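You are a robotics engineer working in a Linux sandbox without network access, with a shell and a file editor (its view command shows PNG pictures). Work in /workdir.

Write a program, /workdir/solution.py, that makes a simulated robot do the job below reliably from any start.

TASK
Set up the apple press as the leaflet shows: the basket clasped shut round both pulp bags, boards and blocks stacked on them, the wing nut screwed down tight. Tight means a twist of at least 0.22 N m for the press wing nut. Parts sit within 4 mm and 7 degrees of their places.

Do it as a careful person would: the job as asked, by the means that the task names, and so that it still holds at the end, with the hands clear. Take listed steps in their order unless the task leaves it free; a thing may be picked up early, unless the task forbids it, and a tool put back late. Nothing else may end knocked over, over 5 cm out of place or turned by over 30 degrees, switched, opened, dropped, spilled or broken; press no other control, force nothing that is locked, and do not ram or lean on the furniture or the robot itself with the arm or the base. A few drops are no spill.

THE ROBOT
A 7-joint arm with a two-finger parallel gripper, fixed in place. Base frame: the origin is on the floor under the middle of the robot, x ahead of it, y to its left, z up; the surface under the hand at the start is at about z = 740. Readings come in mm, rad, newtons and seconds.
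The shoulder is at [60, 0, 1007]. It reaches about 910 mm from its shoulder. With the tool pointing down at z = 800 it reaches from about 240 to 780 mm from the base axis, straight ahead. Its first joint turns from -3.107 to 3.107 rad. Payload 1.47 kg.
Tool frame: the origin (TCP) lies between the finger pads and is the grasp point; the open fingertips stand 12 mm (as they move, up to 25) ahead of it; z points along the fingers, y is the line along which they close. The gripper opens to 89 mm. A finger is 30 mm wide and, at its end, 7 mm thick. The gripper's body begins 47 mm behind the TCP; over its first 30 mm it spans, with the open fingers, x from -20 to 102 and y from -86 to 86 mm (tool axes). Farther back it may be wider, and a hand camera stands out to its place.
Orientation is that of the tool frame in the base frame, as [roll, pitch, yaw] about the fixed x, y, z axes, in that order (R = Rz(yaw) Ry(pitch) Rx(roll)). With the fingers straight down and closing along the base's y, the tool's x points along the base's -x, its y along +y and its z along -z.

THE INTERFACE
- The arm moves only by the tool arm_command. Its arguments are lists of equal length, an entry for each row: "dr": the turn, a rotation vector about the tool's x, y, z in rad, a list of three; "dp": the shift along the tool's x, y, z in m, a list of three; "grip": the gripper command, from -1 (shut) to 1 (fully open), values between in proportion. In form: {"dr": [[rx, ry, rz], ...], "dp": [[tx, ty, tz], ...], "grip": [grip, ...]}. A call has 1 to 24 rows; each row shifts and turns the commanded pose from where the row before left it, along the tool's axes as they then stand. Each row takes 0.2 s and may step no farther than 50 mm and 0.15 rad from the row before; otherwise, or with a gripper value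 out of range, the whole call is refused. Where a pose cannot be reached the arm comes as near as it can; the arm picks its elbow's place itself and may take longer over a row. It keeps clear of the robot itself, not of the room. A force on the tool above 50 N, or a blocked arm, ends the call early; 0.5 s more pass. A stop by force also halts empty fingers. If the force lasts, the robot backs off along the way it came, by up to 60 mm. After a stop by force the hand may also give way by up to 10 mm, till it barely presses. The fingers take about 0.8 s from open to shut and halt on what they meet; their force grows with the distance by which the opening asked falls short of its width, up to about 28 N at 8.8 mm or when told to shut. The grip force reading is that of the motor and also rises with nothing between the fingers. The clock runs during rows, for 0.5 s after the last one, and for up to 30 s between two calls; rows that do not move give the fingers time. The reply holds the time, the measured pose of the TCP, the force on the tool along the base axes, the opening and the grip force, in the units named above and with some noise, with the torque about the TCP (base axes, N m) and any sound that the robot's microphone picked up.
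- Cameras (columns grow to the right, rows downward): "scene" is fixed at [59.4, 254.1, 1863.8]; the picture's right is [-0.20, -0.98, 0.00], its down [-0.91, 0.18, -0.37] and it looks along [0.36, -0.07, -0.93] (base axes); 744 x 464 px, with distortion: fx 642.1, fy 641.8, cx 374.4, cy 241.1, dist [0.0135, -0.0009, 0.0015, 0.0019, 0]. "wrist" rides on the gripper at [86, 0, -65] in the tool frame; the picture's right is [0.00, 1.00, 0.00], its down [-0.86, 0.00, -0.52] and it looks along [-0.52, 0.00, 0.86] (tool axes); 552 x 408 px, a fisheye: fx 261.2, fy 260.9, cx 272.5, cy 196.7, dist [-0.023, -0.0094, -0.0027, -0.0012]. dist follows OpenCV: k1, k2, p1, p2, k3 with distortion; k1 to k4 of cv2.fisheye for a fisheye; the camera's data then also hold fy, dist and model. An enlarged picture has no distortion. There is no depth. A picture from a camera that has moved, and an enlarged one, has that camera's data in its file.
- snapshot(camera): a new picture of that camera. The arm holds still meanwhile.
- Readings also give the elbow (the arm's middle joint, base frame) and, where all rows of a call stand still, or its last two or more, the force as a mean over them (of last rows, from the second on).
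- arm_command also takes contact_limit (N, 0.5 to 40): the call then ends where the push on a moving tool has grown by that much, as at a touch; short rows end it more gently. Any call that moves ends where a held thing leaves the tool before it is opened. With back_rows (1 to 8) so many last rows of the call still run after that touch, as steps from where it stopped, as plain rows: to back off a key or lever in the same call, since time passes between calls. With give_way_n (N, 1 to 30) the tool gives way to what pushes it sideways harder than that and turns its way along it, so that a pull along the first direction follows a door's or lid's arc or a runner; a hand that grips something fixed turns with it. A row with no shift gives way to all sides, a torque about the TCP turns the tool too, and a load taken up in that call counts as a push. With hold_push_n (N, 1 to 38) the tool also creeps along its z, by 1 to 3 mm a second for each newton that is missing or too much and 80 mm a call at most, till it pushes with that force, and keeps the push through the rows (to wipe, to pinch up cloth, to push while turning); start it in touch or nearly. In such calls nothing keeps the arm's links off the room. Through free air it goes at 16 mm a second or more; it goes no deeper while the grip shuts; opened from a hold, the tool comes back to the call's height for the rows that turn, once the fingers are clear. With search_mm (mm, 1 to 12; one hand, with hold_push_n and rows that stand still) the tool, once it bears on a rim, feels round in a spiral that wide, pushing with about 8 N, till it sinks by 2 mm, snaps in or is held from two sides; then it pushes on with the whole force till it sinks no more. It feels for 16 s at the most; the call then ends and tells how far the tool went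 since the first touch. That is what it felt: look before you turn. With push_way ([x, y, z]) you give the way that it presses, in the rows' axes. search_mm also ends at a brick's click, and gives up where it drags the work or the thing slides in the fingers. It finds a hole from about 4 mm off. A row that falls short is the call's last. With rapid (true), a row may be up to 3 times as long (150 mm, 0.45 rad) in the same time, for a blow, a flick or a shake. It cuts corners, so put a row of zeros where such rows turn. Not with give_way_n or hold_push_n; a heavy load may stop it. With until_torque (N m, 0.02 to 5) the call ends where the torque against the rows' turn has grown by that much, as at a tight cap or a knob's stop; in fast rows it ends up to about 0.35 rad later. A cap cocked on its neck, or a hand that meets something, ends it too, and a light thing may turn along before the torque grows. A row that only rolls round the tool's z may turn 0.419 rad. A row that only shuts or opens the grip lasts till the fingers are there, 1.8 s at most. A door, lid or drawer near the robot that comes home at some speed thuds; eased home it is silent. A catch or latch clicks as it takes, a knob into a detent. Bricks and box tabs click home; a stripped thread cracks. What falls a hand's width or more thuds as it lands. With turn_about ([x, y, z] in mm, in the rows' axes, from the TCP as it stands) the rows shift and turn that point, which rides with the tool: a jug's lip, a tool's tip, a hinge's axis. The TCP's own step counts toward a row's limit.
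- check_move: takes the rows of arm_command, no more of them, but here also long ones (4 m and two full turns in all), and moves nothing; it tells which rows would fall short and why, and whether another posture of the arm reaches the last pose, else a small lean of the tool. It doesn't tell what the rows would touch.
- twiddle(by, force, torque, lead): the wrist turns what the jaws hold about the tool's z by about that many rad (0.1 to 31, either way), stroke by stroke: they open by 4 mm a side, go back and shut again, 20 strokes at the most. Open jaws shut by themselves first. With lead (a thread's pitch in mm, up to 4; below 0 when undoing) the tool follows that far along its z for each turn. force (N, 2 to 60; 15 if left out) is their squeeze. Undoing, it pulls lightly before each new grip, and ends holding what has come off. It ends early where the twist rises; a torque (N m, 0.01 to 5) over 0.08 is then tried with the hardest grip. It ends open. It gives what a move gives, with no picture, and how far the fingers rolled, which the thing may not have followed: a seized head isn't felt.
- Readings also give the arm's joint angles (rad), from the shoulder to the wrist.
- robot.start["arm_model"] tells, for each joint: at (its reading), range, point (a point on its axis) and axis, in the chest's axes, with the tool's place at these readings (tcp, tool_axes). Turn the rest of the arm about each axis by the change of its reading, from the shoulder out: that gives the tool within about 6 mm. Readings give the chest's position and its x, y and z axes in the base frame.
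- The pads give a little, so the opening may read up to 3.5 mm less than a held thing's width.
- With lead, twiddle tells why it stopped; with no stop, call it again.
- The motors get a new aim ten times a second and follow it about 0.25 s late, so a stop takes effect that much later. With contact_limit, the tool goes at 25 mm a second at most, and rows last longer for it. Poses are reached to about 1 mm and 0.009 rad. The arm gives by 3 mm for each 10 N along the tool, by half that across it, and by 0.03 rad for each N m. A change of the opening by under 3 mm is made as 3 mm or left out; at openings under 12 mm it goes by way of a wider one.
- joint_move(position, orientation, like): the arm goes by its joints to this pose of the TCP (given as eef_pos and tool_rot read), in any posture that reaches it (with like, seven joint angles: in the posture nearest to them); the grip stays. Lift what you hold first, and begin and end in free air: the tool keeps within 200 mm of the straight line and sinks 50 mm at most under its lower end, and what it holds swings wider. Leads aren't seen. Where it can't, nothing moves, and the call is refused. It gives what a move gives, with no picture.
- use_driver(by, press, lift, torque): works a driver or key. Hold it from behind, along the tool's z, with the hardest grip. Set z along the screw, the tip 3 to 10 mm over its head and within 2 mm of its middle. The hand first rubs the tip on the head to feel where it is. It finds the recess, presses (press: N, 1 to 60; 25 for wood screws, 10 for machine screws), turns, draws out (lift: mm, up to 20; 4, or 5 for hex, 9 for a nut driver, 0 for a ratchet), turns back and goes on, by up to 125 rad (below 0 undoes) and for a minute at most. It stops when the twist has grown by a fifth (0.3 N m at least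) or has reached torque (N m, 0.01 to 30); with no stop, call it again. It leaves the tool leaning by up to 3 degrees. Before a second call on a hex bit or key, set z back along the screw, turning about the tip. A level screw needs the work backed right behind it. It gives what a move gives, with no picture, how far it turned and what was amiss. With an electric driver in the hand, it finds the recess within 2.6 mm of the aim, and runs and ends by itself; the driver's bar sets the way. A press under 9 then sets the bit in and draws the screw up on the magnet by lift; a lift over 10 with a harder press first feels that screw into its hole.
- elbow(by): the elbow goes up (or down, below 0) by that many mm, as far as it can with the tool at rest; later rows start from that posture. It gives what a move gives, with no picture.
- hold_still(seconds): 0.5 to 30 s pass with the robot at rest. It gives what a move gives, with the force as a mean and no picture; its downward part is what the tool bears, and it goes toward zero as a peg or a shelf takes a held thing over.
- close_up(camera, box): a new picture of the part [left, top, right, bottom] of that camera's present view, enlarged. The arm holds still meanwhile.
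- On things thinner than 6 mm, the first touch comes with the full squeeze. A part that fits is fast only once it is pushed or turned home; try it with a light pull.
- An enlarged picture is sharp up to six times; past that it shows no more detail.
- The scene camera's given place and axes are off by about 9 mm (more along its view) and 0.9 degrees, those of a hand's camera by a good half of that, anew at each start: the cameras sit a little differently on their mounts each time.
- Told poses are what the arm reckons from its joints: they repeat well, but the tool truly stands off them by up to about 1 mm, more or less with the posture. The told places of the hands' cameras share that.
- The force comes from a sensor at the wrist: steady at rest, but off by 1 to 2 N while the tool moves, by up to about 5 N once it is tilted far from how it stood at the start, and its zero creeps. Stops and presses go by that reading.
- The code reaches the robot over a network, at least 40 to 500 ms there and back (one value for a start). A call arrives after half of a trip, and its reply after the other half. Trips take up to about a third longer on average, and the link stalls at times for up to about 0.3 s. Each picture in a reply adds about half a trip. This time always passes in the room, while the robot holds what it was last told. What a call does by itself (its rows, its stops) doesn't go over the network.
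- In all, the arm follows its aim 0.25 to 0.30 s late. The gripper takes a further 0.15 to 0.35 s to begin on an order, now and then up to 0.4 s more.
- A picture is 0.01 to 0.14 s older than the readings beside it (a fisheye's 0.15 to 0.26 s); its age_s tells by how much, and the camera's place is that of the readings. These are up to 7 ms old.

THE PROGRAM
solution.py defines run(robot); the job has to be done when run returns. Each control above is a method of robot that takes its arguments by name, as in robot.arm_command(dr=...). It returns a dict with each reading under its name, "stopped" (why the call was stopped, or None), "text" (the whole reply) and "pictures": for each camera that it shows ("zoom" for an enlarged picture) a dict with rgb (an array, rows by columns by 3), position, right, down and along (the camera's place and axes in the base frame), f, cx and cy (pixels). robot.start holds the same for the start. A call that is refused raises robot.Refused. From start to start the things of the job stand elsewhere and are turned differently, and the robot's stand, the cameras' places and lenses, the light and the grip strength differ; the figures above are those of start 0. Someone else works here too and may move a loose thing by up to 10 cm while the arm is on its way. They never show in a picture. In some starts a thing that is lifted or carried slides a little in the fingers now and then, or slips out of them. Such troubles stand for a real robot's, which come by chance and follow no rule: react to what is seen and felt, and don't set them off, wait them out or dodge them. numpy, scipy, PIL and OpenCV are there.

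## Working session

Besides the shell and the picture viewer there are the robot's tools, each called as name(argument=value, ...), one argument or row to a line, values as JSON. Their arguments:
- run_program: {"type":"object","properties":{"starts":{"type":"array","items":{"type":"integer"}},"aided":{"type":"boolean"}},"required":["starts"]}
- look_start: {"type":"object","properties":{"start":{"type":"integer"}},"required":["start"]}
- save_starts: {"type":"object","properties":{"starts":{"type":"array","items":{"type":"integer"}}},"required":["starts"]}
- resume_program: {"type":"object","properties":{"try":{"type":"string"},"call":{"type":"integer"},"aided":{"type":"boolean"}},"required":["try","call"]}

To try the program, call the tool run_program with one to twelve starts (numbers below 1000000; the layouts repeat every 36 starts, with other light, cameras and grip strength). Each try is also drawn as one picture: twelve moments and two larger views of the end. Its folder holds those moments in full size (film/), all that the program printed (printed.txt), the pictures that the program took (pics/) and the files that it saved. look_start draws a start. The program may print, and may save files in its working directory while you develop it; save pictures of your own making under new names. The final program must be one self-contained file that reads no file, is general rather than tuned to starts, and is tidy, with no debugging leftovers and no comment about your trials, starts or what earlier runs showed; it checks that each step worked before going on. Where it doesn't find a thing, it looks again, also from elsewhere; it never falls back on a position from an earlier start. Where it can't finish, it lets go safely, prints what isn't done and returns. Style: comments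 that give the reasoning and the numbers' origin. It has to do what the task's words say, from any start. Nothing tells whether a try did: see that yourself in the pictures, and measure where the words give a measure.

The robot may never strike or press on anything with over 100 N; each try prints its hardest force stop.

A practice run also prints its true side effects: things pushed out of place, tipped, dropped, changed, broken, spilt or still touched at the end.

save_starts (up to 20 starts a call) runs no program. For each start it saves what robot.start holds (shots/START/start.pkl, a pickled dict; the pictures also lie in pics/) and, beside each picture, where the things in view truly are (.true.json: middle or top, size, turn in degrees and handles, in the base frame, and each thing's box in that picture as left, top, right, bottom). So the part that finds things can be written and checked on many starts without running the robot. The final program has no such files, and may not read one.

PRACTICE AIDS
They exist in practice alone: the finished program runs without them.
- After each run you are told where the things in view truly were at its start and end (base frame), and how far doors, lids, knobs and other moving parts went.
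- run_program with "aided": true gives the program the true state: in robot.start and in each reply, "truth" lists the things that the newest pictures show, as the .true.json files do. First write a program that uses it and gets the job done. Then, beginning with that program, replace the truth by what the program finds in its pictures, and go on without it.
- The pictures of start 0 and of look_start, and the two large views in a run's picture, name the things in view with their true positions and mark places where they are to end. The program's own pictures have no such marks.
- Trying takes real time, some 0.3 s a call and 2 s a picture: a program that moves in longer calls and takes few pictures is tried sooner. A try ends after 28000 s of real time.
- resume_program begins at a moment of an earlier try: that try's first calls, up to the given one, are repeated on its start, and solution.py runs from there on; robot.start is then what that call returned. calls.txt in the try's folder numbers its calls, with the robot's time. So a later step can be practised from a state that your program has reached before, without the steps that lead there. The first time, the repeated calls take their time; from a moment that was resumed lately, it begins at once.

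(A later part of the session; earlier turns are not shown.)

```bash
cd /workdir; wc -l src/*.py; cat dev/resume.txt
```

```text
   208 src/a_geometry.py
   126 src/b_parts.py
   217 src/c_vision.py
   145 src/d_arm.py
   147 src/e_eyes.py
   236 src/f_find.py
   247 src/g_plan.py
   245 src/h_scout.py
   464 src/i_job.py
  2035 total
```

```bash
cd /workdir; cat src/i_job.py
```

```text
from h_scout import *  # build: drop


# ---------------------------------------------------------------- taking and carrying

class Hold:
    """A part in the jaws, with its pose T in the tool's frame and the tool's pose where it was taken."""

    def __init__(self, thing, g, tool):
        self.thing, self.grasp, self.source = thing, g, tool
        self.T, self.outline = inv(g.T), thing.shape

    @property
    def body(self):
        return np.r_[hand(round(self.grasp.width)).skin, apply(self.T, self.thing.shape.skin)]

    def see_resting(self, view, screens):
        """Measures the part before it is lifted, while only its place and turn on its support are unknown.

        A curved part is pinched along a line only, and may or may not turn to the jaws as they close.
        """
        shape, before = self.thing.shape, self.thing.T
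        T, fit = max((settle([view], shape, start, screens, 2, 4) for start in (before, before @ self.grasp.skew)),
                     key=lambda entry: entry[1].support)
        LOG("  resting", (inv(inv(self.grasp.T)) @ inv(view.tool) @ T)[:3, 3], np.degrees(turn_of(self.grasp.T @ inv(view.tool) @ T)), f"{fit.support:.2f}")  # build: drop
        self.T = inv(view.tool) @ T
        # Later pictures are compared with this one's outline, so that the model's own errors cancel.
        self.outline = traced(view, shape, inv(view.T) @ T, 1.5 if self.thing.kind == "bag" else 0.4)

    def see(self, view, screens):
        """Measures how the part has slid or swung in the plane of the pads, which leave it no other freedom."""
        def slid(x):
            return nudged(self.T, fingertip(self.grasp.width) * UP, x[:3], x[3:])

        fit = fit_widely([term(view, self.outline, lambda x: view.tool @ slid(x), screens)],
                         [2, 0.4, 2, 0.008, 0.05, 0.015], 8, (3, 1, 3, 1, 3, 1))
        LOG("  held", fit.x * (1, 1, 1, 57, 57, 57), f"{fit.support:.2f} n{fit.count:.0f}")  # build: drop
        self.T = slid(fit.x)
        self.thing.T = view.tool @ self.T


class Porter(Scout):
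    """Takes parts, carries them and sets them down."""

    def __init__(self, robot):
        super().__init__(robot)
        self.hold, self.mishaps = None, 0

    def varied(self, choice):
        """The grasps, with their costs shuffled after mishaps in a row, so that a bad one is not tried for ever."""
        shuffle = np.random.default_rng(self.mishaps).uniform(0, max(0, self.mishaps - 1), len(choice))
        return [g._replace(cost=g.cost + extra) for g, extra in zip(choice, shuffle)]

    def check_hold(self):
        """Keeps the held part's pose up to date, and notices by the closing jaws if it has slipped out."""
        thing = self.hold.thing
        thing.T = self.arm.T @ self.hold.T
        if self.arm.gap < self.hold.grasp.width / 2 or "left the tool" in (self.arm.stopped or ""):
            LOG("SLIP", thing.kind, thing.middle)  # build: drop
            self.hold = None
            self.forget(thing)
            if thing.kind == "block":
                self.rests["block"] = [np.eye(4), rolled("block", np.eye(4), (np.pi / 2, 0, 0))]
            raise Lost(thing)

    def follow(self, way, **options):
        stopped = self.arm.go(*way, **options)
        self.check_hold()
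        if stopped:
            raise Lost(self.hold.thing)

    def grip(self, thing, g, take):
        """Brings the tool from just above a part down to take, grips the part and lifts it."""
        arm, opening = self.arm, self.arm.gap
        arm.go(shifted(take, LIFT * UP))
        if arm.go(take, step=4, contact_limit=5) and arm.T[2, 3] > take[2, 3] + 4:
            raise Lost(thing.holder or thing)
        # A part that is taken askew may stay so, and then holds the jaws farther apart.
        if not g.width - 4 < arm.jaws(0) < max(g.width + 4, g.opening - 10):
            arm.jaws(opening)
            self.forget(thing)
            raise Lost(thing)
        self.hold, thing.holder = Hold(thing, g, arm.T), None
        if thing.kind != "clasp":
            view = self.eyes.zoom(apply(thing.T, thing.shape.corners))
            self.hold.see_resting(view, self.solids(thing))
            self.check_hold(); TRUE(self, thing, view)  # build: drop
        self.follow([shifted(arm.aim, LIFT * UP)], step=8)

    def take(self, thing, g):
        """Looks at a loose part, grips it and lifts it."""
        self.arm.jaws(g.opening)
        seen = thing.holder or thing
        self.travel(self.lookout(seen, *heading(thing.T @ g.skew @ g.T)), 235)
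        view = self.eyes.look()
        if self.pan_gone([view]):
            raise Lost(self.pan)
        self.sight(thing, view, 4)
        # A last look from just above, since the part may have been moved while the arm came down.
        self.travel(shifted(thing.T @ g.skew @ g.T, LIFT * UP), 0)
        self.sight(thing, self.eyes.zoom(apply(seen.T, seen.shape.corners)), 2.5)
        self.grip(thing, g, thing.T @ g.skew @ g.T)

    def way_to(self, T):
        """A low way for the tool with its part to T, or as near to it as the arm reaches."""
        planner = self.planner(self.hold.thing)
        end = planner.within_reach(T)
        way = None if end is None else planner.route(self.arm.aim, end, self.hold.body, 14, 25)
        if way is None:
            raise Unfinished(f"no way to carry the {self.hold.thing.kind} was found")
        return way

    def shows_press(self, T):
        """Whether the camera would see a good part of the pan's rim, with the tool and the held part at T."""
        points = apply(inv(T) @ self.pan.T, level(arc(90, n=24), 57))
        inside = self.eyes.first.holds(self.eyes.first.pixels(apply(inv(self.eyes.mount), points)), 20)
        eye = self.eyes.mount[:3, 3]
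        behind = self.hold.thing.shape.hides(apply(inv(self.hold.T), eye), apply(inv(self.hold.T), points))
        return (inside & ~behind).mean() > 0.4

    def carry(self, goal):
        """Carries the part to the press, with a look at the pan on the way, before it could strike a moved one."""
        way = self.way_to(goal @ inv(self.hold.T))
        showing = [k for k, T in enumerate(way[:-1]) if self.shows_press(T)]
        # The pan's radius, 100 mm that it may have been moved, and half a basket.
        afar = [k for k in showing if norm(way[k][:2, 3] - self.pan.T[:2, 3]) > 270]
        for k in afar[-1:] or showing[:1]:
            self.follow(way[:k + 1], step=25)
            way = way[k + 1:]
            if self.pan_gone([self.eyes.zoom(apply(self.pan.T, self.pan.shape.corners))]):
                raise Lost(self.pan)
        self.follow(way, step=25)

    def let_go(self):
        self.hold = None
        self.arm.jaws(self.arm.gap + LET_GO)
        self.arm.move(LIFT * UP, step=8)

    def set_down(self, T):
        """Brings the tool over T, lowers the part till it touches, and lets go."""
        self.follow(self.way_to(shifted(T, LIFT * UP)), step=25)
        self.arm.go(shifted(T, -4 * UP), step=2, contact_limit=4)
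        self.check_hold()
        self.let_go()

    def fetch(self, thing):
        """Sets a part upright on a free spot in easy reach."""
        middle, choice = thing.shape.middle, self.varied(fetching_grasps(thing.kind))
        spots = self.free_spots(thing)[::6] if thing.kind != "clasp" else []
        # A block on its side may be rolled either way.
        ups = [np.eye(4)] + [rolled("block", np.eye(4), (np.pi, 0, 0))] * (thing.kind == "block")
        for spot in spots[:4]:
            goals = [flat(*spot, self.table, yaw) @ flat(-middle[0], -middle[1], 0) @ up
                     for yaw in rad(np.arange(0, 360, 30)) for up in ups]
            plan = self.planner(thing).plan(thing, choice, goals, LIFT * UP, self.solids(thing), 0)
            if plan:
                LOG("== fetch", thing.kind, spot, f"cost {plan.cost:.1f}", np.degrees(turn_of(plan.grasp.skew)), np.degrees(heading(thing.T @ plan.grasp.skew @ plan.grasp.T)))  # build: drop
                self.take(thing, plan.grasp)
                self.set_down(plan.goal @ inv(self.hold.T))
                self.forget(thing)
                self.search(np.r_[spot, self.table + 30])
                return
        raise Unfinished(f"no way to take the {thing.kind} was found")


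# ---------------------------------------------------------------- the job

# What goes where, in the leaflet's order: a kind of part and its seats in the pan's frame. Halves are
# aimed outward by half their play, so that they clear each other, the keys and the spindle.
HALF_TURN = flat(0, 0, 0, np.pi)
STEPS = [(kind, [seat] if kind in ("plate", "nut") else [seat, HALF_TURN @ seat]) for kind, seat in [
    ("basket", flat(0, 1.3, FLOOR)), ("clasp", flat(EYE_X, 0, 98)), ("bag", flat(0, 0.3, FLOOR)),
    ("board", flat(0, 1.4, 130)), ("block", flat(21, 0, 144, np.pi / 2)), ("block", flat(0, 21, 164)),
    ("plate", flat(0, 0, 184)), ("nut", flat(0, 0, SPINDLE_TOP - 2))]]
# The turns, in degrees, after which a part sits just as well.
ALIKE = dict(clasp=180, block=180, plate=30, nut=30)
# How high over its seat a part is lined up: about 10 mm over the rim, eye or spindle that it has to pass.
HOVER = dict(basket=24, clasp=35, bag=104, board=18, block=12, plate=41, nut=12)
# How far a part may be let go over its seat where the fingers do not fit into the basket or between blocks.
MOST_DROP = dict(bag=33, board=5, block=3)
# Where to aim, one try after the other, when a part lands on a rim: the play is only about 1 mm each way.
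RETRIES = [(0, 0), (0, 1), (0, -1), (1.5, 0), (-1.5, 0), (0, 2), (2.5, 1), (-2.5, 1), (0, -2)]
NUT_SEAT, PITCH = 200.0, 1.75  # the plate's top, and the lead of the M12 spindle
TIGHT = 0.33  # N m: half as much again as the 0.22 asked for, since the reading is good to only 0.03


class Job(Porter):
    """Builds up the press."""

    def __init__(self, robot):
        super().__init__(robot)
        self.steps, self.faults = [(kind, list(seats)) for kind, seats in STEPS], []

    def look_at(self, thing, seat, spindle):
        """An enlarged picture of a part and of its seat with 20 mm round it, and maybe of the spindle's top."""
        corners = thing.shape.corners
        around = corners + 20 * np.sign(corners - thing.shape.middle) * (1, 1, 0)
        top = disc(10, SPINDLE_TOP, SPINDLE_TOP, 4 * spindle)
        return self.eyes.zoom(np.r_[apply(thing.T, corners), apply(self.pan.T, np.r_[apply(seat, around), top])])

    def measure(self, seat):
        """Finds the held part and the press in one picture, so that the camera's errors cancel."""
        self.check_hold()
        thing = self.hold.thing
        on_spindle = thing.kind in ("plate", "nut")
        view = self.look_at(thing, seat, on_spindle)
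        self.hold.see(view, self.solids(thing))
        self.find_press([view], thing, ["pan"] if on_spindle else ["pan", "basket", "board", "block"])
        TRUE(self, thing, view)  # build: drop

    def line_up(self, seat):
        """Hovers the part right over its seat, given in the pan's frame."""
        thing = self.hold.thing
        for _ in range(4):
            self.measure(seat)
            hover = shifted(self.pan.T @ seat, HOVER[thing.kind] * UP)
            off = norm((apply(hover, thing.shape.corners) - apply(thing.T, thing.shape.corners))[:, :2], axis=1).max()
            self.arm.go(hover @ inv(self.hold.T), step=10, rest=2)
            if off < 2.5:
                break

    def lower(self, goal, drop):
        """Lowers the part till it touches or is drop over its goal; returns whether it got there."""
        kind, put = self.hold.thing.kind, shifted(goal @ inv(self.hold.T), drop * UP)
        # Clasp, bag and plate may rub on their way in. For the rest, more force would only swing them in the fingers.
        limit = dict(clasp=6, bag=6, plate=8).get(kind, 3)
        if self.arm.aim[2, 3] < put[2, 3] + 45 or not self.arm.go(shifted(put, 40 * UP), step=4, contact_limit=limit):
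            self.check_hold()
            self.arm.go(put if drop else shifted(put, -6 * UP), step=1.5, contact_limit=limit)
        self.check_hold()
        short = self.arm.T[2, 3] - put[2, 3]
        LOG("  lowered", (self.arm.T - put)[:3, 3], "drop", round(drop, 1), bool(self.arm.stopped))  # build: drop
        # Rims, keys and eyes stand 6 mm or more over a seat; a board is let go before it is that far in.
        return not self.arm.stopped if kind == "board" else short < 3.5

    def insert(self, seat, drop):
        """Lowers the held part into its seat, aiming a little differently each time that it lands on a rim."""
        kind = self.hold.thing.kind
        for x, y in RETRIES:
            aim = seat @ flat(x, y, 0)
            self.line_up(aim)
            if self.lower(self.pan.T @ aim, drop):
                return
            self.arm.go(shifted(self.pan.T @ aim @ inv(self.hold.T), HOVER[kind] * UP), step=8)
        raise Unfinished(f"a {kind} would not go into its place")

    def inspect(self, thing, seat):
        """Measures a part that has been let go; returns by what shift and how many degrees it is off its seat.

        Seen from straight over the spindle, its place does not depend on any height; a second view tells those.
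        """
        thing.T = self.pan.T @ seat
        views = [self.look_at(thing, seat, False)]
        R = pointing(heading(self.arm.aim)[0], 0.26)
        above = self.planner().perch(pose(apply(self.pan.T, 370 * UP) - R @ self.eyes.mount[:3, 3], R), self.arm.gap, 235)
        if above is not None:
            self.travel(above, 0)
            views.append(self.look_at(thing, seat, True))
        self.find_press(views, thing, ["pan"])
        goal = self.pan.T @ seat
        middle = apply(goal, thing.shape.middle)
        terms = [term(view, thing.shape, lambda x: nudged(goal, middle, x[:3], x[3:]), self.solids(thing)) for view in views]
        fit = Fit(terms, [1.5, 1.5, 1.2, 0.02, 0.02, 0.3 if thing.kind == "nut" else 0.03], 7)
        if fit.support < 0.4:
            # With so much freedom a model matches a little better by chance, which must not count.
            wide = Fit(terms, [6, 6, 4, 0.05, 0.05, 0.3], 22)
            LOG("  wide", round(fit.support, 2), round(wide.support, 2), wide.x)  # build: drop
            fit = wide if wide.support > fit.support + 0.1 else fit
        thing.T = nudged(goal, middle, fit.x[:3], fit.x[3:])
        LOG("  seated", fit.x * (1, 1, 1, 57, 57, 57), f"{fit.support:.2f} n{fit.count:.0f}"); TRUE(self, thing, views[-1])  # build: drop
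        if fit.support < 0.2:
            raise Lost(thing)
        return fit.x[:3], np.degrees(norm(fit.x[3:5] if thing.kind in ("plate", "nut") else fit.x[3:]))

    def centre(self, bag, seat):
        """Inspects a bag and, since no finger fits beside it, slides it along the seam by a fingertip on its top."""
        shift, turn = self.inspect(bag, seat)
        for _ in range(4):
            along = bag.T[:3, 0]
            off = shift @ along
            # Bag and arm give by 3 mm before it slides. Pressing behind its middle keeps it from tipping.
            drag = -(off + 3 * np.sign(off)) * along
            plan = abs(off) > 1.8 and abs(shift[2]) < 3 and self.planner(bag).plan(
                bag, presses(12 * np.sign(off)), [shifted(bag.T, drag)], LIFT * UP, self.solids(bag), 0)
            if not plan:
                break
            LOG("  nudge", round(off, 1), np.degrees(heading(bag.T @ plan.grasp.T)))  # build: drop
            self.arm.jaws(0)
            self.travel(shifted(bag.T @ plan.grasp.T, LIFT * UP), 0)
            if self.arm.move(-(LIFT + 5) * UP, step=2, contact_limit=2):
                # 4 mm deeper make about 5 N, with which the fingertip holds better than the pan's floor.
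                self.arm.go(shifted(self.arm.aim, -4 * UP), shifted(self.arm.aim, drag - 4 * UP), step=1, rest=2)
            self.arm.move(LIFT * UP, step=8)
            shift, turn = self.inspect(bag, seat)
        return shift, turn

    def seat(self, thing, plan):
        """Brings a part to its seat, checks it there, and takes it again if it does not sit well."""
        seat, kind = inv(self.pan.T) @ plan.goal, thing.kind
        outward = (apply(plan.goal, thing.shape.middle) - self.pan.T[:3, 3]) * (1, 1, 0)
        if kind in ("plate", "nut"):
            # A part for the spindle first waits aside, so that the camera sees the spindle's top past it.
            outward = -(plan.goal @ plan.grasp.T)[:3, 0] * (1, 1, 0) * 1.4
        else:
            outward /= norm(outward)
        self.take(thing, plan.grasp)
        self.carry(shifted(plan.goal, 40 * outward + (HOVER[kind] + 8) * UP))
        aim = seat
        for tries_left in (2, 1, 0):
            try:
                self.insert(aim, plan.drop)
            except Lost:
                # A part that has slipped out over its seat may well have landed in it.
                if self.hold:
                    raise
                self.arm.jaws(plan.grasp.width + LET_GO)
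                self.arm.move(LIFT * UP, step=8)
            else:
                if kind == "nut":
                    seat = self.tighten()
                elif kind == "bag":
                    # A bag swings toward the off-centre grip as it leaves it, so it starts from the other side.
                    self.arm.move(-2.5 * np.sign(plan.grasp.T[0, 3]) * plan.goal[:3, 0], step=1, contact_limit=2)
                self.let_go()
            shift, turn = self.centre(thing, seat) if kind == "bag" else self.inspect(thing, seat)
            # Only blocks lie free, and so are held to half the 4 mm allowed; the others are guided by their seats.
            good = norm(shift[:2]) < (2 if kind == "block" else 3.3) and abs(shift[2]) < 3 and turn < 4
            drop = max(0, plan.drop - shift[2])
            if good or kind == "nut" or drop > 6 or not tries_left:
                break
            take = shifted(thing.T @ plan.grasp.T, drop * UP)
            self.travel(shifted(take, LIFT * UP), 0)
            self.grip(thing, plan.grasp, take)
            if kind == "block" and norm(shift) < 5:
                aim = shifted(aim, -0.5 * (inv(self.pan.T)[:3, :3] @ shift) * (1, 1, 0))
        if abs(shift[2]) > 5:
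            raise Unfinished(f"a {kind} is not down in its place")
        if norm(shift) > 4 or turn > 7:
            self.faults.append(f"a {kind} sits {norm(shift):.1f} mm and {turn:.0f} degrees off its place")

    def screw(self, angle, step, rest=0, **options):
        """Turns the tool clockwise round the spindle; returns why it was stopped, or None."""
        axis, count = inv(self.arm.aim) @ pose(self.pan.T[:3, 3]), int(abs(angle) / step) + 1
        return self.arm.rows([axis @ flat(0, 0, 0, -angle / count) @ inv(axis)] * count + [np.eye(4)] * rest, **options)

    def tighten(self):
        """Runs the nut down by half turns and tightens it; returns its pose in the pan's frame."""
        arm, g = self.arm, self.hold.grasp
        height, zero = arm.T[2, 3], arm.torque[2]
        seated = height - (self.hold.thing.T[2, 3] - self.pan.T[2, 3] - NUT_SEAT)
        # From the spindle's top it is 15 mm at the most, or 17 half turns.
        for _ in range(24):
            angle = 2.0 - arm.joints[6]
            height = max(seated, height - PITCH * angle / (2 * np.pi))
            # A light push lets the thread catch. Running free, the twist stays under 0.06 N m.
            if self.screw(angle, 0.135, hold_push_n=4, until_torque=0.1):
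                arm.aim = arm.T
                while arm.joints[6] < 2.85:
                    self.screw(0.018, 0.02, rest=2)
                    LOG("slow", arm.joints[6].round(2).item(), (arm.torque[2] - zero).round(2).item(), round(arm.T[2, 3] - seated, 1))  # build: drop
                    if arm.torque[2] - zero > TIGHT:
                        return flat(0, 0, NUT_SEAT, yaw_of(inv(self.pan.T) @ arm.T @ inv(g.T)))
            LOG("stroke", arm.joints[6].round(2).item(), (arm.torque[2] - zero).round(2).item(), round(arm.T[2, 3] - seated, 1), round(height - seated, 1))  # build: drop
            # The open fingers rise over the wings, go back by half a turn and grip the hub again.
            self.hold = None
            again = pose((*self.pan.T[:2, 3], height), pointing(heading(arm.T)[0] + np.pi))
            arm.aim = arm.T
            arm.jaws(g.opening)
            arm.rows([pose((0, 0, -12))] * 2 + [pose(turn=(0, 0, -np.pi / 8))] * 8)
            arm.go(shifted(again, 24 * UP), again, step=10)
            zero = arm.torque[2]
            if abs(arm.jaws(0) - g.width) > 6:
                raise Unfinished("the nut could not be gripped again")
        raise Unfinished("the nut did not get tight")

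    # ------------------------------------------------------------ the steps

    def plan(self, thing, seat):
        """A Plan for a part to a seat in the pan's frame, or None."""
        goal, choice = self.pan.T @ seat, self.varied(grasps(thing.kind))
        if thing.kind == "board":
            # A board fits its basket half with only 1.5 mm to spare, so it goes by where that half stands.
            half = min((part for part in self.press if part.kind == "basket"),
                       key=lambda part: norm(part.middle - apply(goal, thing.shape.middle)))
            goal = flat(*apply(half.T, (0, 0.2, 0))[:2], goal[2, 3], yaw_of(half.T))
        elif thing.kind == "nut":
            choice = [g for g in choice if g.T[2, 2] < -0.999]
        goals = [goal @ flat(0, 0, 0, rad(yaw)) for yaw in range(0, 360, ALIKE.get(thing.kind, 360))]
        plan = self.planner(thing).plan(thing, choice, goals, HOVER[thing.kind] * UP, self.solids(thing),
                                        MOST_DROP.get(thing.kind, 0))
        if plan and thing.kind == "nut":
            # With the wrist wound back, the first stroke takes the nut well onto its thread.
            wrist = self.reach.joints(plan.goal @ plan.grasp.T)[6]
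            plan = plan._replace(goal=plan.goal @ flat(0, 0, 0, wrist + 2.2))
        return plan

    def fill(self, kind, seats):
        """Works toward filling one of the seats with the nearest part of the kind."""
        things = [thing for thing in self.loose if thing.kind == kind]
        if not things:
            # A clasp may still be in its holder, and is counted again with it.
            self.loose = [thing for thing in self.loose if (kind, thing.kind) != ("clasp", "holder")]
            self.gather(self.sweep(np.linspace(86, -34, 8)))
            if kind not in (thing.kind for thing in self.loose):
                raise Unfinished(f"a {kind} was not found")
            return
        thing = min(things, key=lambda thing: norm(thing.middle - self.pan.middle))
        plans = [(plan, k) for k, seat in enumerate(seats) if (plan := self.plan(thing, seat))]
        if not plans:
            self.fetch(thing)
            return
        plan, k = min(plans, key=lambda entry: entry[0].cost)
        LOG("==", kind, f"cost {plan.cost:.1f} drop {plan.drop:.0f}", np.degrees(heading(thing.T @ plan.grasp.T)), np.degrees(heading(plan.goal @ plan.grasp.T)), plan.grasp.T[:3, 3])  # build: drop
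        self.seat(thing, plan)
        del seats[k]
        self.forget(thing)
        self.press.append(thing)
        self.mishaps = 0

    def put_back(self):
        """Sets the part in hand, if any, down where it was taken."""
        if self.hold:
            with contextlib.suppress(Lost):
                self.set_down(self.hold.source)

    def work(self):
        for kind, seats in self.steps:
            for _ in range(12):
                if seats:
                    HOOK("step", self)  # build: drop
                    try:
                        self.fill(kind, seats)
                    except Lost as lost:
                        LOG("LOST", lost.thing.kind)  # build: drop
                        self.mishaps += 1
                        self.put_back()
                        self.arm.move(LIFT * UP, step=8)
                        self.search(np.r_[lost.thing.middle[:2], self.table + 30])
            if seats:
                raise Unfinished(f"a {kind} did not stay in its place")

    def leave(self):
        """Frees the hand without letting anything fall, and takes it up and away from the work."""
        with contextlib.suppress(Unfinished):
            self.put_back()
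        if self.hold:
            self.arm.move(-300 * UP, step=4, contact_limit=4)
        if self.arm.grip < -0.99:
            self.let_go()
        with contextlib.suppress(Unfinished):
            self.travel(self.outlook(self.reach.bearing(self.arm.T[:3, 3]), 330, 0.3))


def run(robot):
    job = Job(robot)
    try:
        job.survey()
        job.work()
    except Unfinished as trouble:
        print(f"Stopped, since {trouble}.")
    job.leave()
    job.eyes.look(); HOOK('end', job)  # build: drop
    for fault in job.faults + [f"{len(seats)} x {kind} not in place" for kind, seats in job.steps if seats]:
        print("Not done:", fault)
```

```bash
cd /workdir; cat src/a_geometry.py src/b_parts.py
```

```text
import collections
import contextlib
import copy
import functools
import itertools

import numpy as np
import cv2
from scipy.spatial import ConvexHull, KDTree
from scipy.spatial.transform import Rotation

inv = np.linalg.inv
norm = np.linalg.norm
rad = np.radians
UP = np.array([0.0, 0.0, 1.0])


# ---------------------------------------------------------------- poses (4 x 4, mm)

def pose(place=(0, 0, 0), turn=(0, 0, 0)):
    """A pose from a place and either a rotation vector or a rotation matrix."""
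    T = np.eye(4)
    T[:3, :3] = turn if np.ndim(turn) == 2 else Rotation.from_rotvec(turn).as_matrix()
    T[:3, 3] = place
    return T


def flat(x, y, z, yaw=0.0):
    return pose((x, y, z), (0, 0, yaw))


def apply(T, points):
    return np.asarray(points, float) @ T[:3, :3].T + T[:3, 3]


def shifted(T, by):
    return pose(by) @ T


def turn_of(T):
    return Rotation.from_matrix(T[:3, :3]).as_rotvec()


def yaw_of(T):
    return np.arctan2(T[1, 0], T[0, 0])


def lean_of(T):
    return np.arccos(np.clip(T[2, 2], -1, 1))


def wrap(angle):
    return (angle + np.pi) % (2 * np.pi) - np.pi


def nudged(T, pivot, shift, turn):
    """T turned about a pivot and shifted, both in the frame that T is given in."""
    return pose(pivot + shift, turn) @ shifted(T, -pivot)


def between(A, B, share):
    """The pose that share of the way from A to B, straight and turning evenly."""
    turned = A[:3, :3] @ pose(turn=share * turn_of(inv(A) @ B))[:3, :3]
    return pose(A[:3, 3] + share * (B[:3, 3] - A[:3, 3]), turned)


# ---------------------------------------------------------------- shapes

def arc(r, first=0, last=360, n=48, at=(0, 0)):
    a = rad(np.linspace(first, last, n + 1))
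    return np.c_[r * np.cos(a), r * np.sin(a)] + at


def level(xy, z):
    return np.c_[xy, np.full(len(xy), float(z))]


def prism(xy, low, high):
    return np.r_[level(xy, low), level(xy, high)]


def disc(r, low, high, n=32, at=(0, 0)):
    return prism(arc(r, n=n, at=at)[1:], low, high)


def box(x0, x1, y0, y1, low, high):
    return prism(np.array([[x0, y0], [x1, y0], [x1, y1], [x0, y1]], float), low, high)


def mirrored(points, axis):
    """The points and their mirror image."""
    return [points, points * (1 - 2 * np.eye(3)[axis])]


# How the materials differ from the table in the logarithms of brightness, redness and blueness (measured).
PLAIN, WARM, BROWN, RED, DARK = np.array([[0, 0, 0], [-0.1, 0.3, -0.3], [-0.35, 0.5, -0.4], [-0.6, 1.2, 0.1], [-1.1, 0, 0.2]])


class Shape:
    """A thing as convex solids, with points along their edges for matching and for clearances.

    solids are (corners, tone) pairs; shells are alike but hide nothing; wires are extra lines such as
    the mouth of a hole; fillers hide and collide but are too rough to match against a picture.
    """

    def __init__(self, solids, wires=(), shells=(), fillers=(), step=2.5):
        self.faces, lines = [], []
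        bodies = [*solids, *[(corners, None) for corners in fillers], *shells]
        for k, (corners, tone) in enumerate(bodies):
            hull = ConvexHull(corners)
            if k < len(solids) + len(fillers):
                self.faces.append(np.unique(hull.equations.round(5), axis=0))
            for f, (triangle, beside) in enumerate(zip(hull.simplices, hull.neighbors)):
                for j in range(3):
                    n1, n2 = hull.equations[f, :3], hull.equations[beside[j], :3]
                    if beside[j] > f and n1 @ n2 < 0.99999:
                        lines.append([*corners[triangle[j - 1]], *corners[triangle[j - 2]], *n1, *n2,
                                      *(PLAIN if tone is None else tone), k, tone is not None])
        for wire in wires:
            lines += [[*a, *b, *np.zeros(9), -1, True] for a, b in zip(wire[:-1], wire[1:])]
        lines = np.array(lines)
        run = lines[:, 3:6] - lines[:, :3]
        length = norm(run, axis=1)
        count = np.maximum(1, np.round(length / step)).astype(int)
        line = np.repeat(np.arange(len(lines)), count)
        share = np.concatenate([(np.arange(n) + 0.5) / n for n in count])
        self.points = lines[line, :3] + run[line] * share[:, None]
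        self.along = (run / length[:, None])[line]
        self.weight = (length / count / step)[line]
        self.side1, self.side2, self.tone = lines[line, 6:9], lines[line, 9:12], lines[line, 12:15]
        self.owner, self.drawn = lines[line, 15].astype(int), lines[line, 16] > 0
        self.crease = (self.side1 * self.side2).sum(1) < 0.75
        self.solids = [corners for corners, _ in bodies]
        self.corners = np.concatenate(self.solids)
        self.middle = (self.corners.min(0) + self.corners.max(0)) / 2
        self.radius = norm(self.corners - self.middle, axis=1).max()
        self.low = np.array([corners.min(0) for corners, _ in bodies[:len(self.faces)]])
        self.high = np.array([corners.max(0) for corners, _ in bodies[:len(self.faces)]])
        # One point per 4 mm cell is enough for clearances.
        outline = np.r_[self.corners, self.points]
        self.probes = outline[np.unique(np.round(outline / 4), axis=0, return_index=True)[1]]

    def skin(self):
        """Points all over the solids' faces, about 8 mm apart."""
        points = []
        for corners in self.solids:
            for a, b, c in corners[ConvexHull(corners).simplices]:
                n = int(max(norm(b - a), norm(c - a), norm(c - b)) / 8) + 1
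                i, j = np.tril_indices(n + 1)
                points.append(a + np.outer(i - j, b - a) / n + np.outer(j, c - a) / n)
        points = np.concatenate(points)
        return points[np.unique(np.round(points / (7, 7, 4)), axis=0, return_index=True)[1]]

    def hides(self, eye, points, owner=None):
        """Which of the points lie behind one of the solids, seen from eye (all in the shape's frame)."""
        ray = points - eye
        short_of = 1 - 0.4 / norm(ray, axis=1)
        hidden = np.zeros(len(points), bool)
        for k, faces in enumerate(self.faces):
            rate = ray @ faces[:, :3].T
            meet = -(faces[:, :3] @ eye + faces[:, 3] + 0.05) / np.where(np.abs(rate) < 1e-9, 1e-9, rate)
            enter, leave = np.where(rate < 0, meet, 0).max(1), np.where(rate >= 0, meet, 1).min(1)
            hit = enter < np.minimum(leave, short_of)
            hidden |= hit if owner is None else hit & (owner != k)
        return hidden

    def visible(self, eye):
        """The edge points seen from eye, and which of them lie on an outline."""
        towards = eye - self.points
        front1, front2 = (towards * self.side1).sum(1) > 0, (towards * self.side2).sum(1) > 0
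        outline = front1 != front2
        seen = np.flatnonzero(self.drawn & (outline | (self.crease & front1) | (self.owner < 0)))
        seen = seen[~self.hides(eye, self.points[seen], self.owner[seen])]
        return seen, outline[seen]

    def distance(self, points, limit):
        """The least distance of the points from the solids, up to limit; below 0 inside."""
        reach = max(limit, 0)
        for axis in (2, 0, 1):
            points = points[(points[:, axis] > self.low[:, axis].min() - reach)
                            & (points[:, axis] < self.high[:, axis].max() + reach)]
        if len(points):
            close = ((points.max(0) > self.low - reach) & (points.min(0) < self.high + reach)).all(1)
            for k in np.flatnonzero(close):
                near = points[((points > self.low[k] - reach) & (points < self.high[k] + reach)).all(1)]
                if len(near):
                    limit = min(limit, (near @ self.faces[k][:, :3].T + self.faces[k][:, 3]).max(1).min())
        return limit


def clearance(shape, T, others, limit=15.0):
    """The gap between a shape at T and the nearest of others, a list of (shape, pose), up to limit."""
    for other, U in others:
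        relative = inv(U) @ T
        if norm(apply(relative, shape.middle) - other.middle) < shape.radius + other.radius + limit:
            limit = other.distance(apply(relative, shape.probes), limit)
            limit = shape.distance(apply(inv(relative), other.probes), limit)
    return limit


np.set_printoptions(suppress=True, linewidth=220, precision=1)  # build: drop
KNOWN = {'stopped','time','eef_pos','tool_rot','ft_force','ft_torque','finger_gap','grip_force','joint angles','elbow','chest position','chest axes','text','pictures','truth','mean force',"joints allow a turn about the tool's z of", 'arm_model'}  # build: drop
def LOG(*a): print(*a, file=open("log.txt", "a"))  # build: drop
STATE = dict(n=-1, truth=None)  # build: drop
def KEEP(p, gap): import pickle; pickle.dump({**p, 'gap': gap, 'truth': STATE['truth']}, open("pics.pks", "ab")); STATE['n'] += 1; return STATE['n']  # build: drop
def TRUE(job, thing, view): import probe; probe.compare(job, thing, view)  # build: drop
def HOOK(name, *a): import probe; getattr(probe, "on_" + name, lambda *a: 0)(*a)  # build: drop
from a_geometry import *  # build: drop


# ---------------------------------------------------------------- the press and the hand (mm, measured)
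# Each part's frame lies in its underside. Basket halves, bags and boards have it on the axis of their
# arc, which bulges toward +y. The pan has it on the table under the spindle, x along the black keys.

FLOOR, SPINDLE_TOP, EYE_X = 42.0, 215.0, 72.0
HEIGHT = dict(basket=94.0, clasp=50.0, bag=88.0, board=14.0, block=20.0, plate=16.0, nut=24.0)


def sector(inner, outer, first, last, low, high):
    return prism(np.r_[arc(outer, first, last, 2), arc(inner, first, last, 1)], low, high)


def half_moon(r, chord):
    first = np.degrees(np.arcsin(chord / r))
    return arc(r, first, 180 - first, 24)


def ball(r, at):
    rings = [level(arc(r * np.cos(a), n=16)[1:], r * np.sin(a)) for a in rad(np.linspace(-80, 80, 9))]
    return np.concatenate(rings)[:, [2, 0, 1]] + at


def make_pan():
    spindle = np.r_[disc(6.1, FLOOR, 212.7, 24), level(arc(4.5, n=24)[1:], SPINDLE_TOP)]
    keys = [(key, DARK) for key in mirrored(box(50, 74.1, -1.8, 1.8, FLOOR, 42.6), 0)]
    bowl = np.r_[level(arc(88.6, n=96)[1:], 37.8), level(arc(91.1, n=96)[1:], 56.4)]
    ribs = [level(np.r_[arc(71.5, a - 18, a + 18, 8), arc(67, a + 18, a - 18, 8), arc(71.5, a - 18, n=0)], 46.6)
            for a in range(30, 360, 60)]
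    return Shape([(spindle, PLAIN), *keys], [level(arc(88, n=96), 56.4), *ribs], [(bowl, RED)])


def make_basket():
    staves = [sector(55, 62, middle - 8.85, middle + 8.85, 0, 94) for middle in 90 + 20.4 * np.arange(-3.5, 4)]
    ends = mirrored(box(49.3, 62.8, 2, 6.6, 0, 94), 0)
    eyes = mirrored(disc(6.25, 68.5, 82, 20, (EYE_X, 6.4)), 0)
    mouths = mirrored(level(arc(4.4, n=20, at=(EYE_X, 6.4)), 82), 0)
    shape = Shape([(wood, WARM) for wood in staves + ends] + [(eye, RED) for eye in eyes], mouths, step=2.0)
    # The staves' outer edges run too close to the hoops to be told from them.
    shape.drawn &= (norm(shape.points[:, :2], axis=1) < 61.2) | (shape.points[:, 1] < 5) | (np.abs(shape.points[:, 0]) > 64)
    return shape


def make_clasp():
    """Two prongs under a head that is 5 mm thick, though its rounded edges show as if it were 3."""
    prongs = mirrored(np.r_[disc(2.2, 1.6, 25, 12, (0, 7)), disc(1, -0.4, 0, 12, (0, 7))], 1)
    return Shape([(steel, PLAIN) for steel in [box(-1.5, 1.5, -10, 10, 25, 49.5), *prongs]], step=1.0)


def make_bag():
    """A half cylinder rounded by 6 mm at its corners and 4 mm at its ends, so that only its outline shows."""
    rings = []
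    for bend in rad([0, 30, 60, 90]):
        inset, short = 4 * (1 - np.cos(bend)), 4 * (1 - np.sin(bend))
        outline = np.r_[arc(51.8 - inset, 20, 160, 18), arc(6 - inset, 185, 270, 3, (-43, 15.5)),
                        arc(6 - inset, -90, -5, 3, (43, 15.5))]
        rings.append(prism(outline, 2 + short, 88.5 - short))
    return Shape([(np.concatenate(rings), WARM)])


def make_nut():
    arms = mirrored(disc(4.5, 15, 44, 16)[:, [2, 0, 1]] + (0, 0, 14), 0)
    knobs = mirrored(ball(7.6, (48.2, 0, 14.5)), 0)
    return Shape([(iron, RED) for iron in [disc(15.8, 0, 24, 40), *arms, *knobs]],
                 [level(arc(6.2, n=32), 24)], step=1.5)


def upright(yz, x0, x1):
    return prism(np.array(yz, float), x0, x1)[:, [2, 0, 1]]


def make_stand(pad=0.0):
    """A leaflet's stand: a board that leans back by 30 degrees over a foot plate, on two gussets."""
    board = upright([(-pad / 2, 2), (151 - pad, 264 + pad / 2), (154 + pad, 262.5 + pad / 2), (3.5 + pad, 2)],
                    -210 - pad, 210 + pad)
    gussets = mirrored(upright([(3.5, 2), (183, 2), (123 + pad, 210)], 126 - pad / 2, 128 + pad / 2), 0)
    return Shape([(card, PLAIN) for card in [board, box(-210, 210, 0, 193, 0, 2), *gussets]], step=6)


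SHAPE = dict(
    pan=make_pan(), basket=make_basket(), clasp=make_clasp(), bag=make_bag(), nut=make_nut(), stand=make_stand(),
    # Boards and blocks have rounded edges, so that their outlines lie 1 mm under their tops.
    board=Shape([(prism(half_moon(53.2, 7.7), 0, 13), BROWN)]),
    block=Shape([(box(-42, 42, -12, 12, 0, 19), WARM)]),
    plate=Shape([(disc(37, 0, 5, 64), DARK), (disc(13.8, 5, 16, 32), DARK)], [level(arc(6.6, n=24), 16)], step=1.5),
    holder=Shape([(box(-50, 50, -22, 22, 0, 24), WARM)]),
)
# What things block. For the pan it is the bowl on its legs, the spindle, and the spout, which may be on
# either side. The stands are measured from afar, and their tops only to 10 mm.
BULK = SHAPE | dict(
    pan=Shape([(disc(91, 0, 57), RED), (box(-8, 8, -122, 122, 0, 50), RED), (disc(6.1, 57, SPINDLE_TOP, 12), PLAIN)]),
    stand=make_stand(pad=12))


def fingertip(gap):
    """How far the fingertips stand ahead of the TCP: they swing on 55 mm links as the jaws close."""
    return np.sqrt(55.0 ** 2 - (gap / 2 - 9) ** 2) - 29.9


def blade(half, r, end, near, far):
    """A layer of a finger with rounded corners, in a frame at the fingertip on the pad's face."""
    outline = np.r_[arc(r, 0, 90, 3, (half - r, end - r)), arc(r, 90, 180, 3, (r - half, end - r)),
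                    [[-half, -38.2], [half, -38.2]]]
    return prism(outline, near, far)[:, [0, 2, 1]]


FINGER = [blade(15, 4.3, -1.15, 0, 2), blade(15.1, 3.6, 0.2, 2, 6.9), box(-6.9, 6.9, 6.9, 13.9, -45, -11)]


def jaws(gap):
    """Corners of the fingers' layers, and of rough blocks for their links and the palm, in the tool frame."""
    tip = np.array([0, gap / 2, fingertip(gap)])
    links = np.r_[box(-13, 13, 4, 15, -48, -30) + tip, box(-13, 13, 8, 26, -50, -45),
                  box(-7, 7, 30, 48.5, -76, -68) + tip]
    return ([side for layer in FINGER for side in mirrored(layer + tip, 1)],
            [*mirrored(links, 1), box(-22, 25, -50, 50, -125, -47)])


@functools.cache
def hand(gap):
    """The whole hand with camera and wrist, at an opening in whole mm."""
    fingers, palm = jaws(gap)
    behind = [box(20, 105, -16, 16, -95, -47), box(-56, -30, -25, 25, -118, -78), disc(50, -290, -125, 12)]
    return Shape([(layer, DARK) for layer in fingers], fillers=palm + behind, step=3.0)
```

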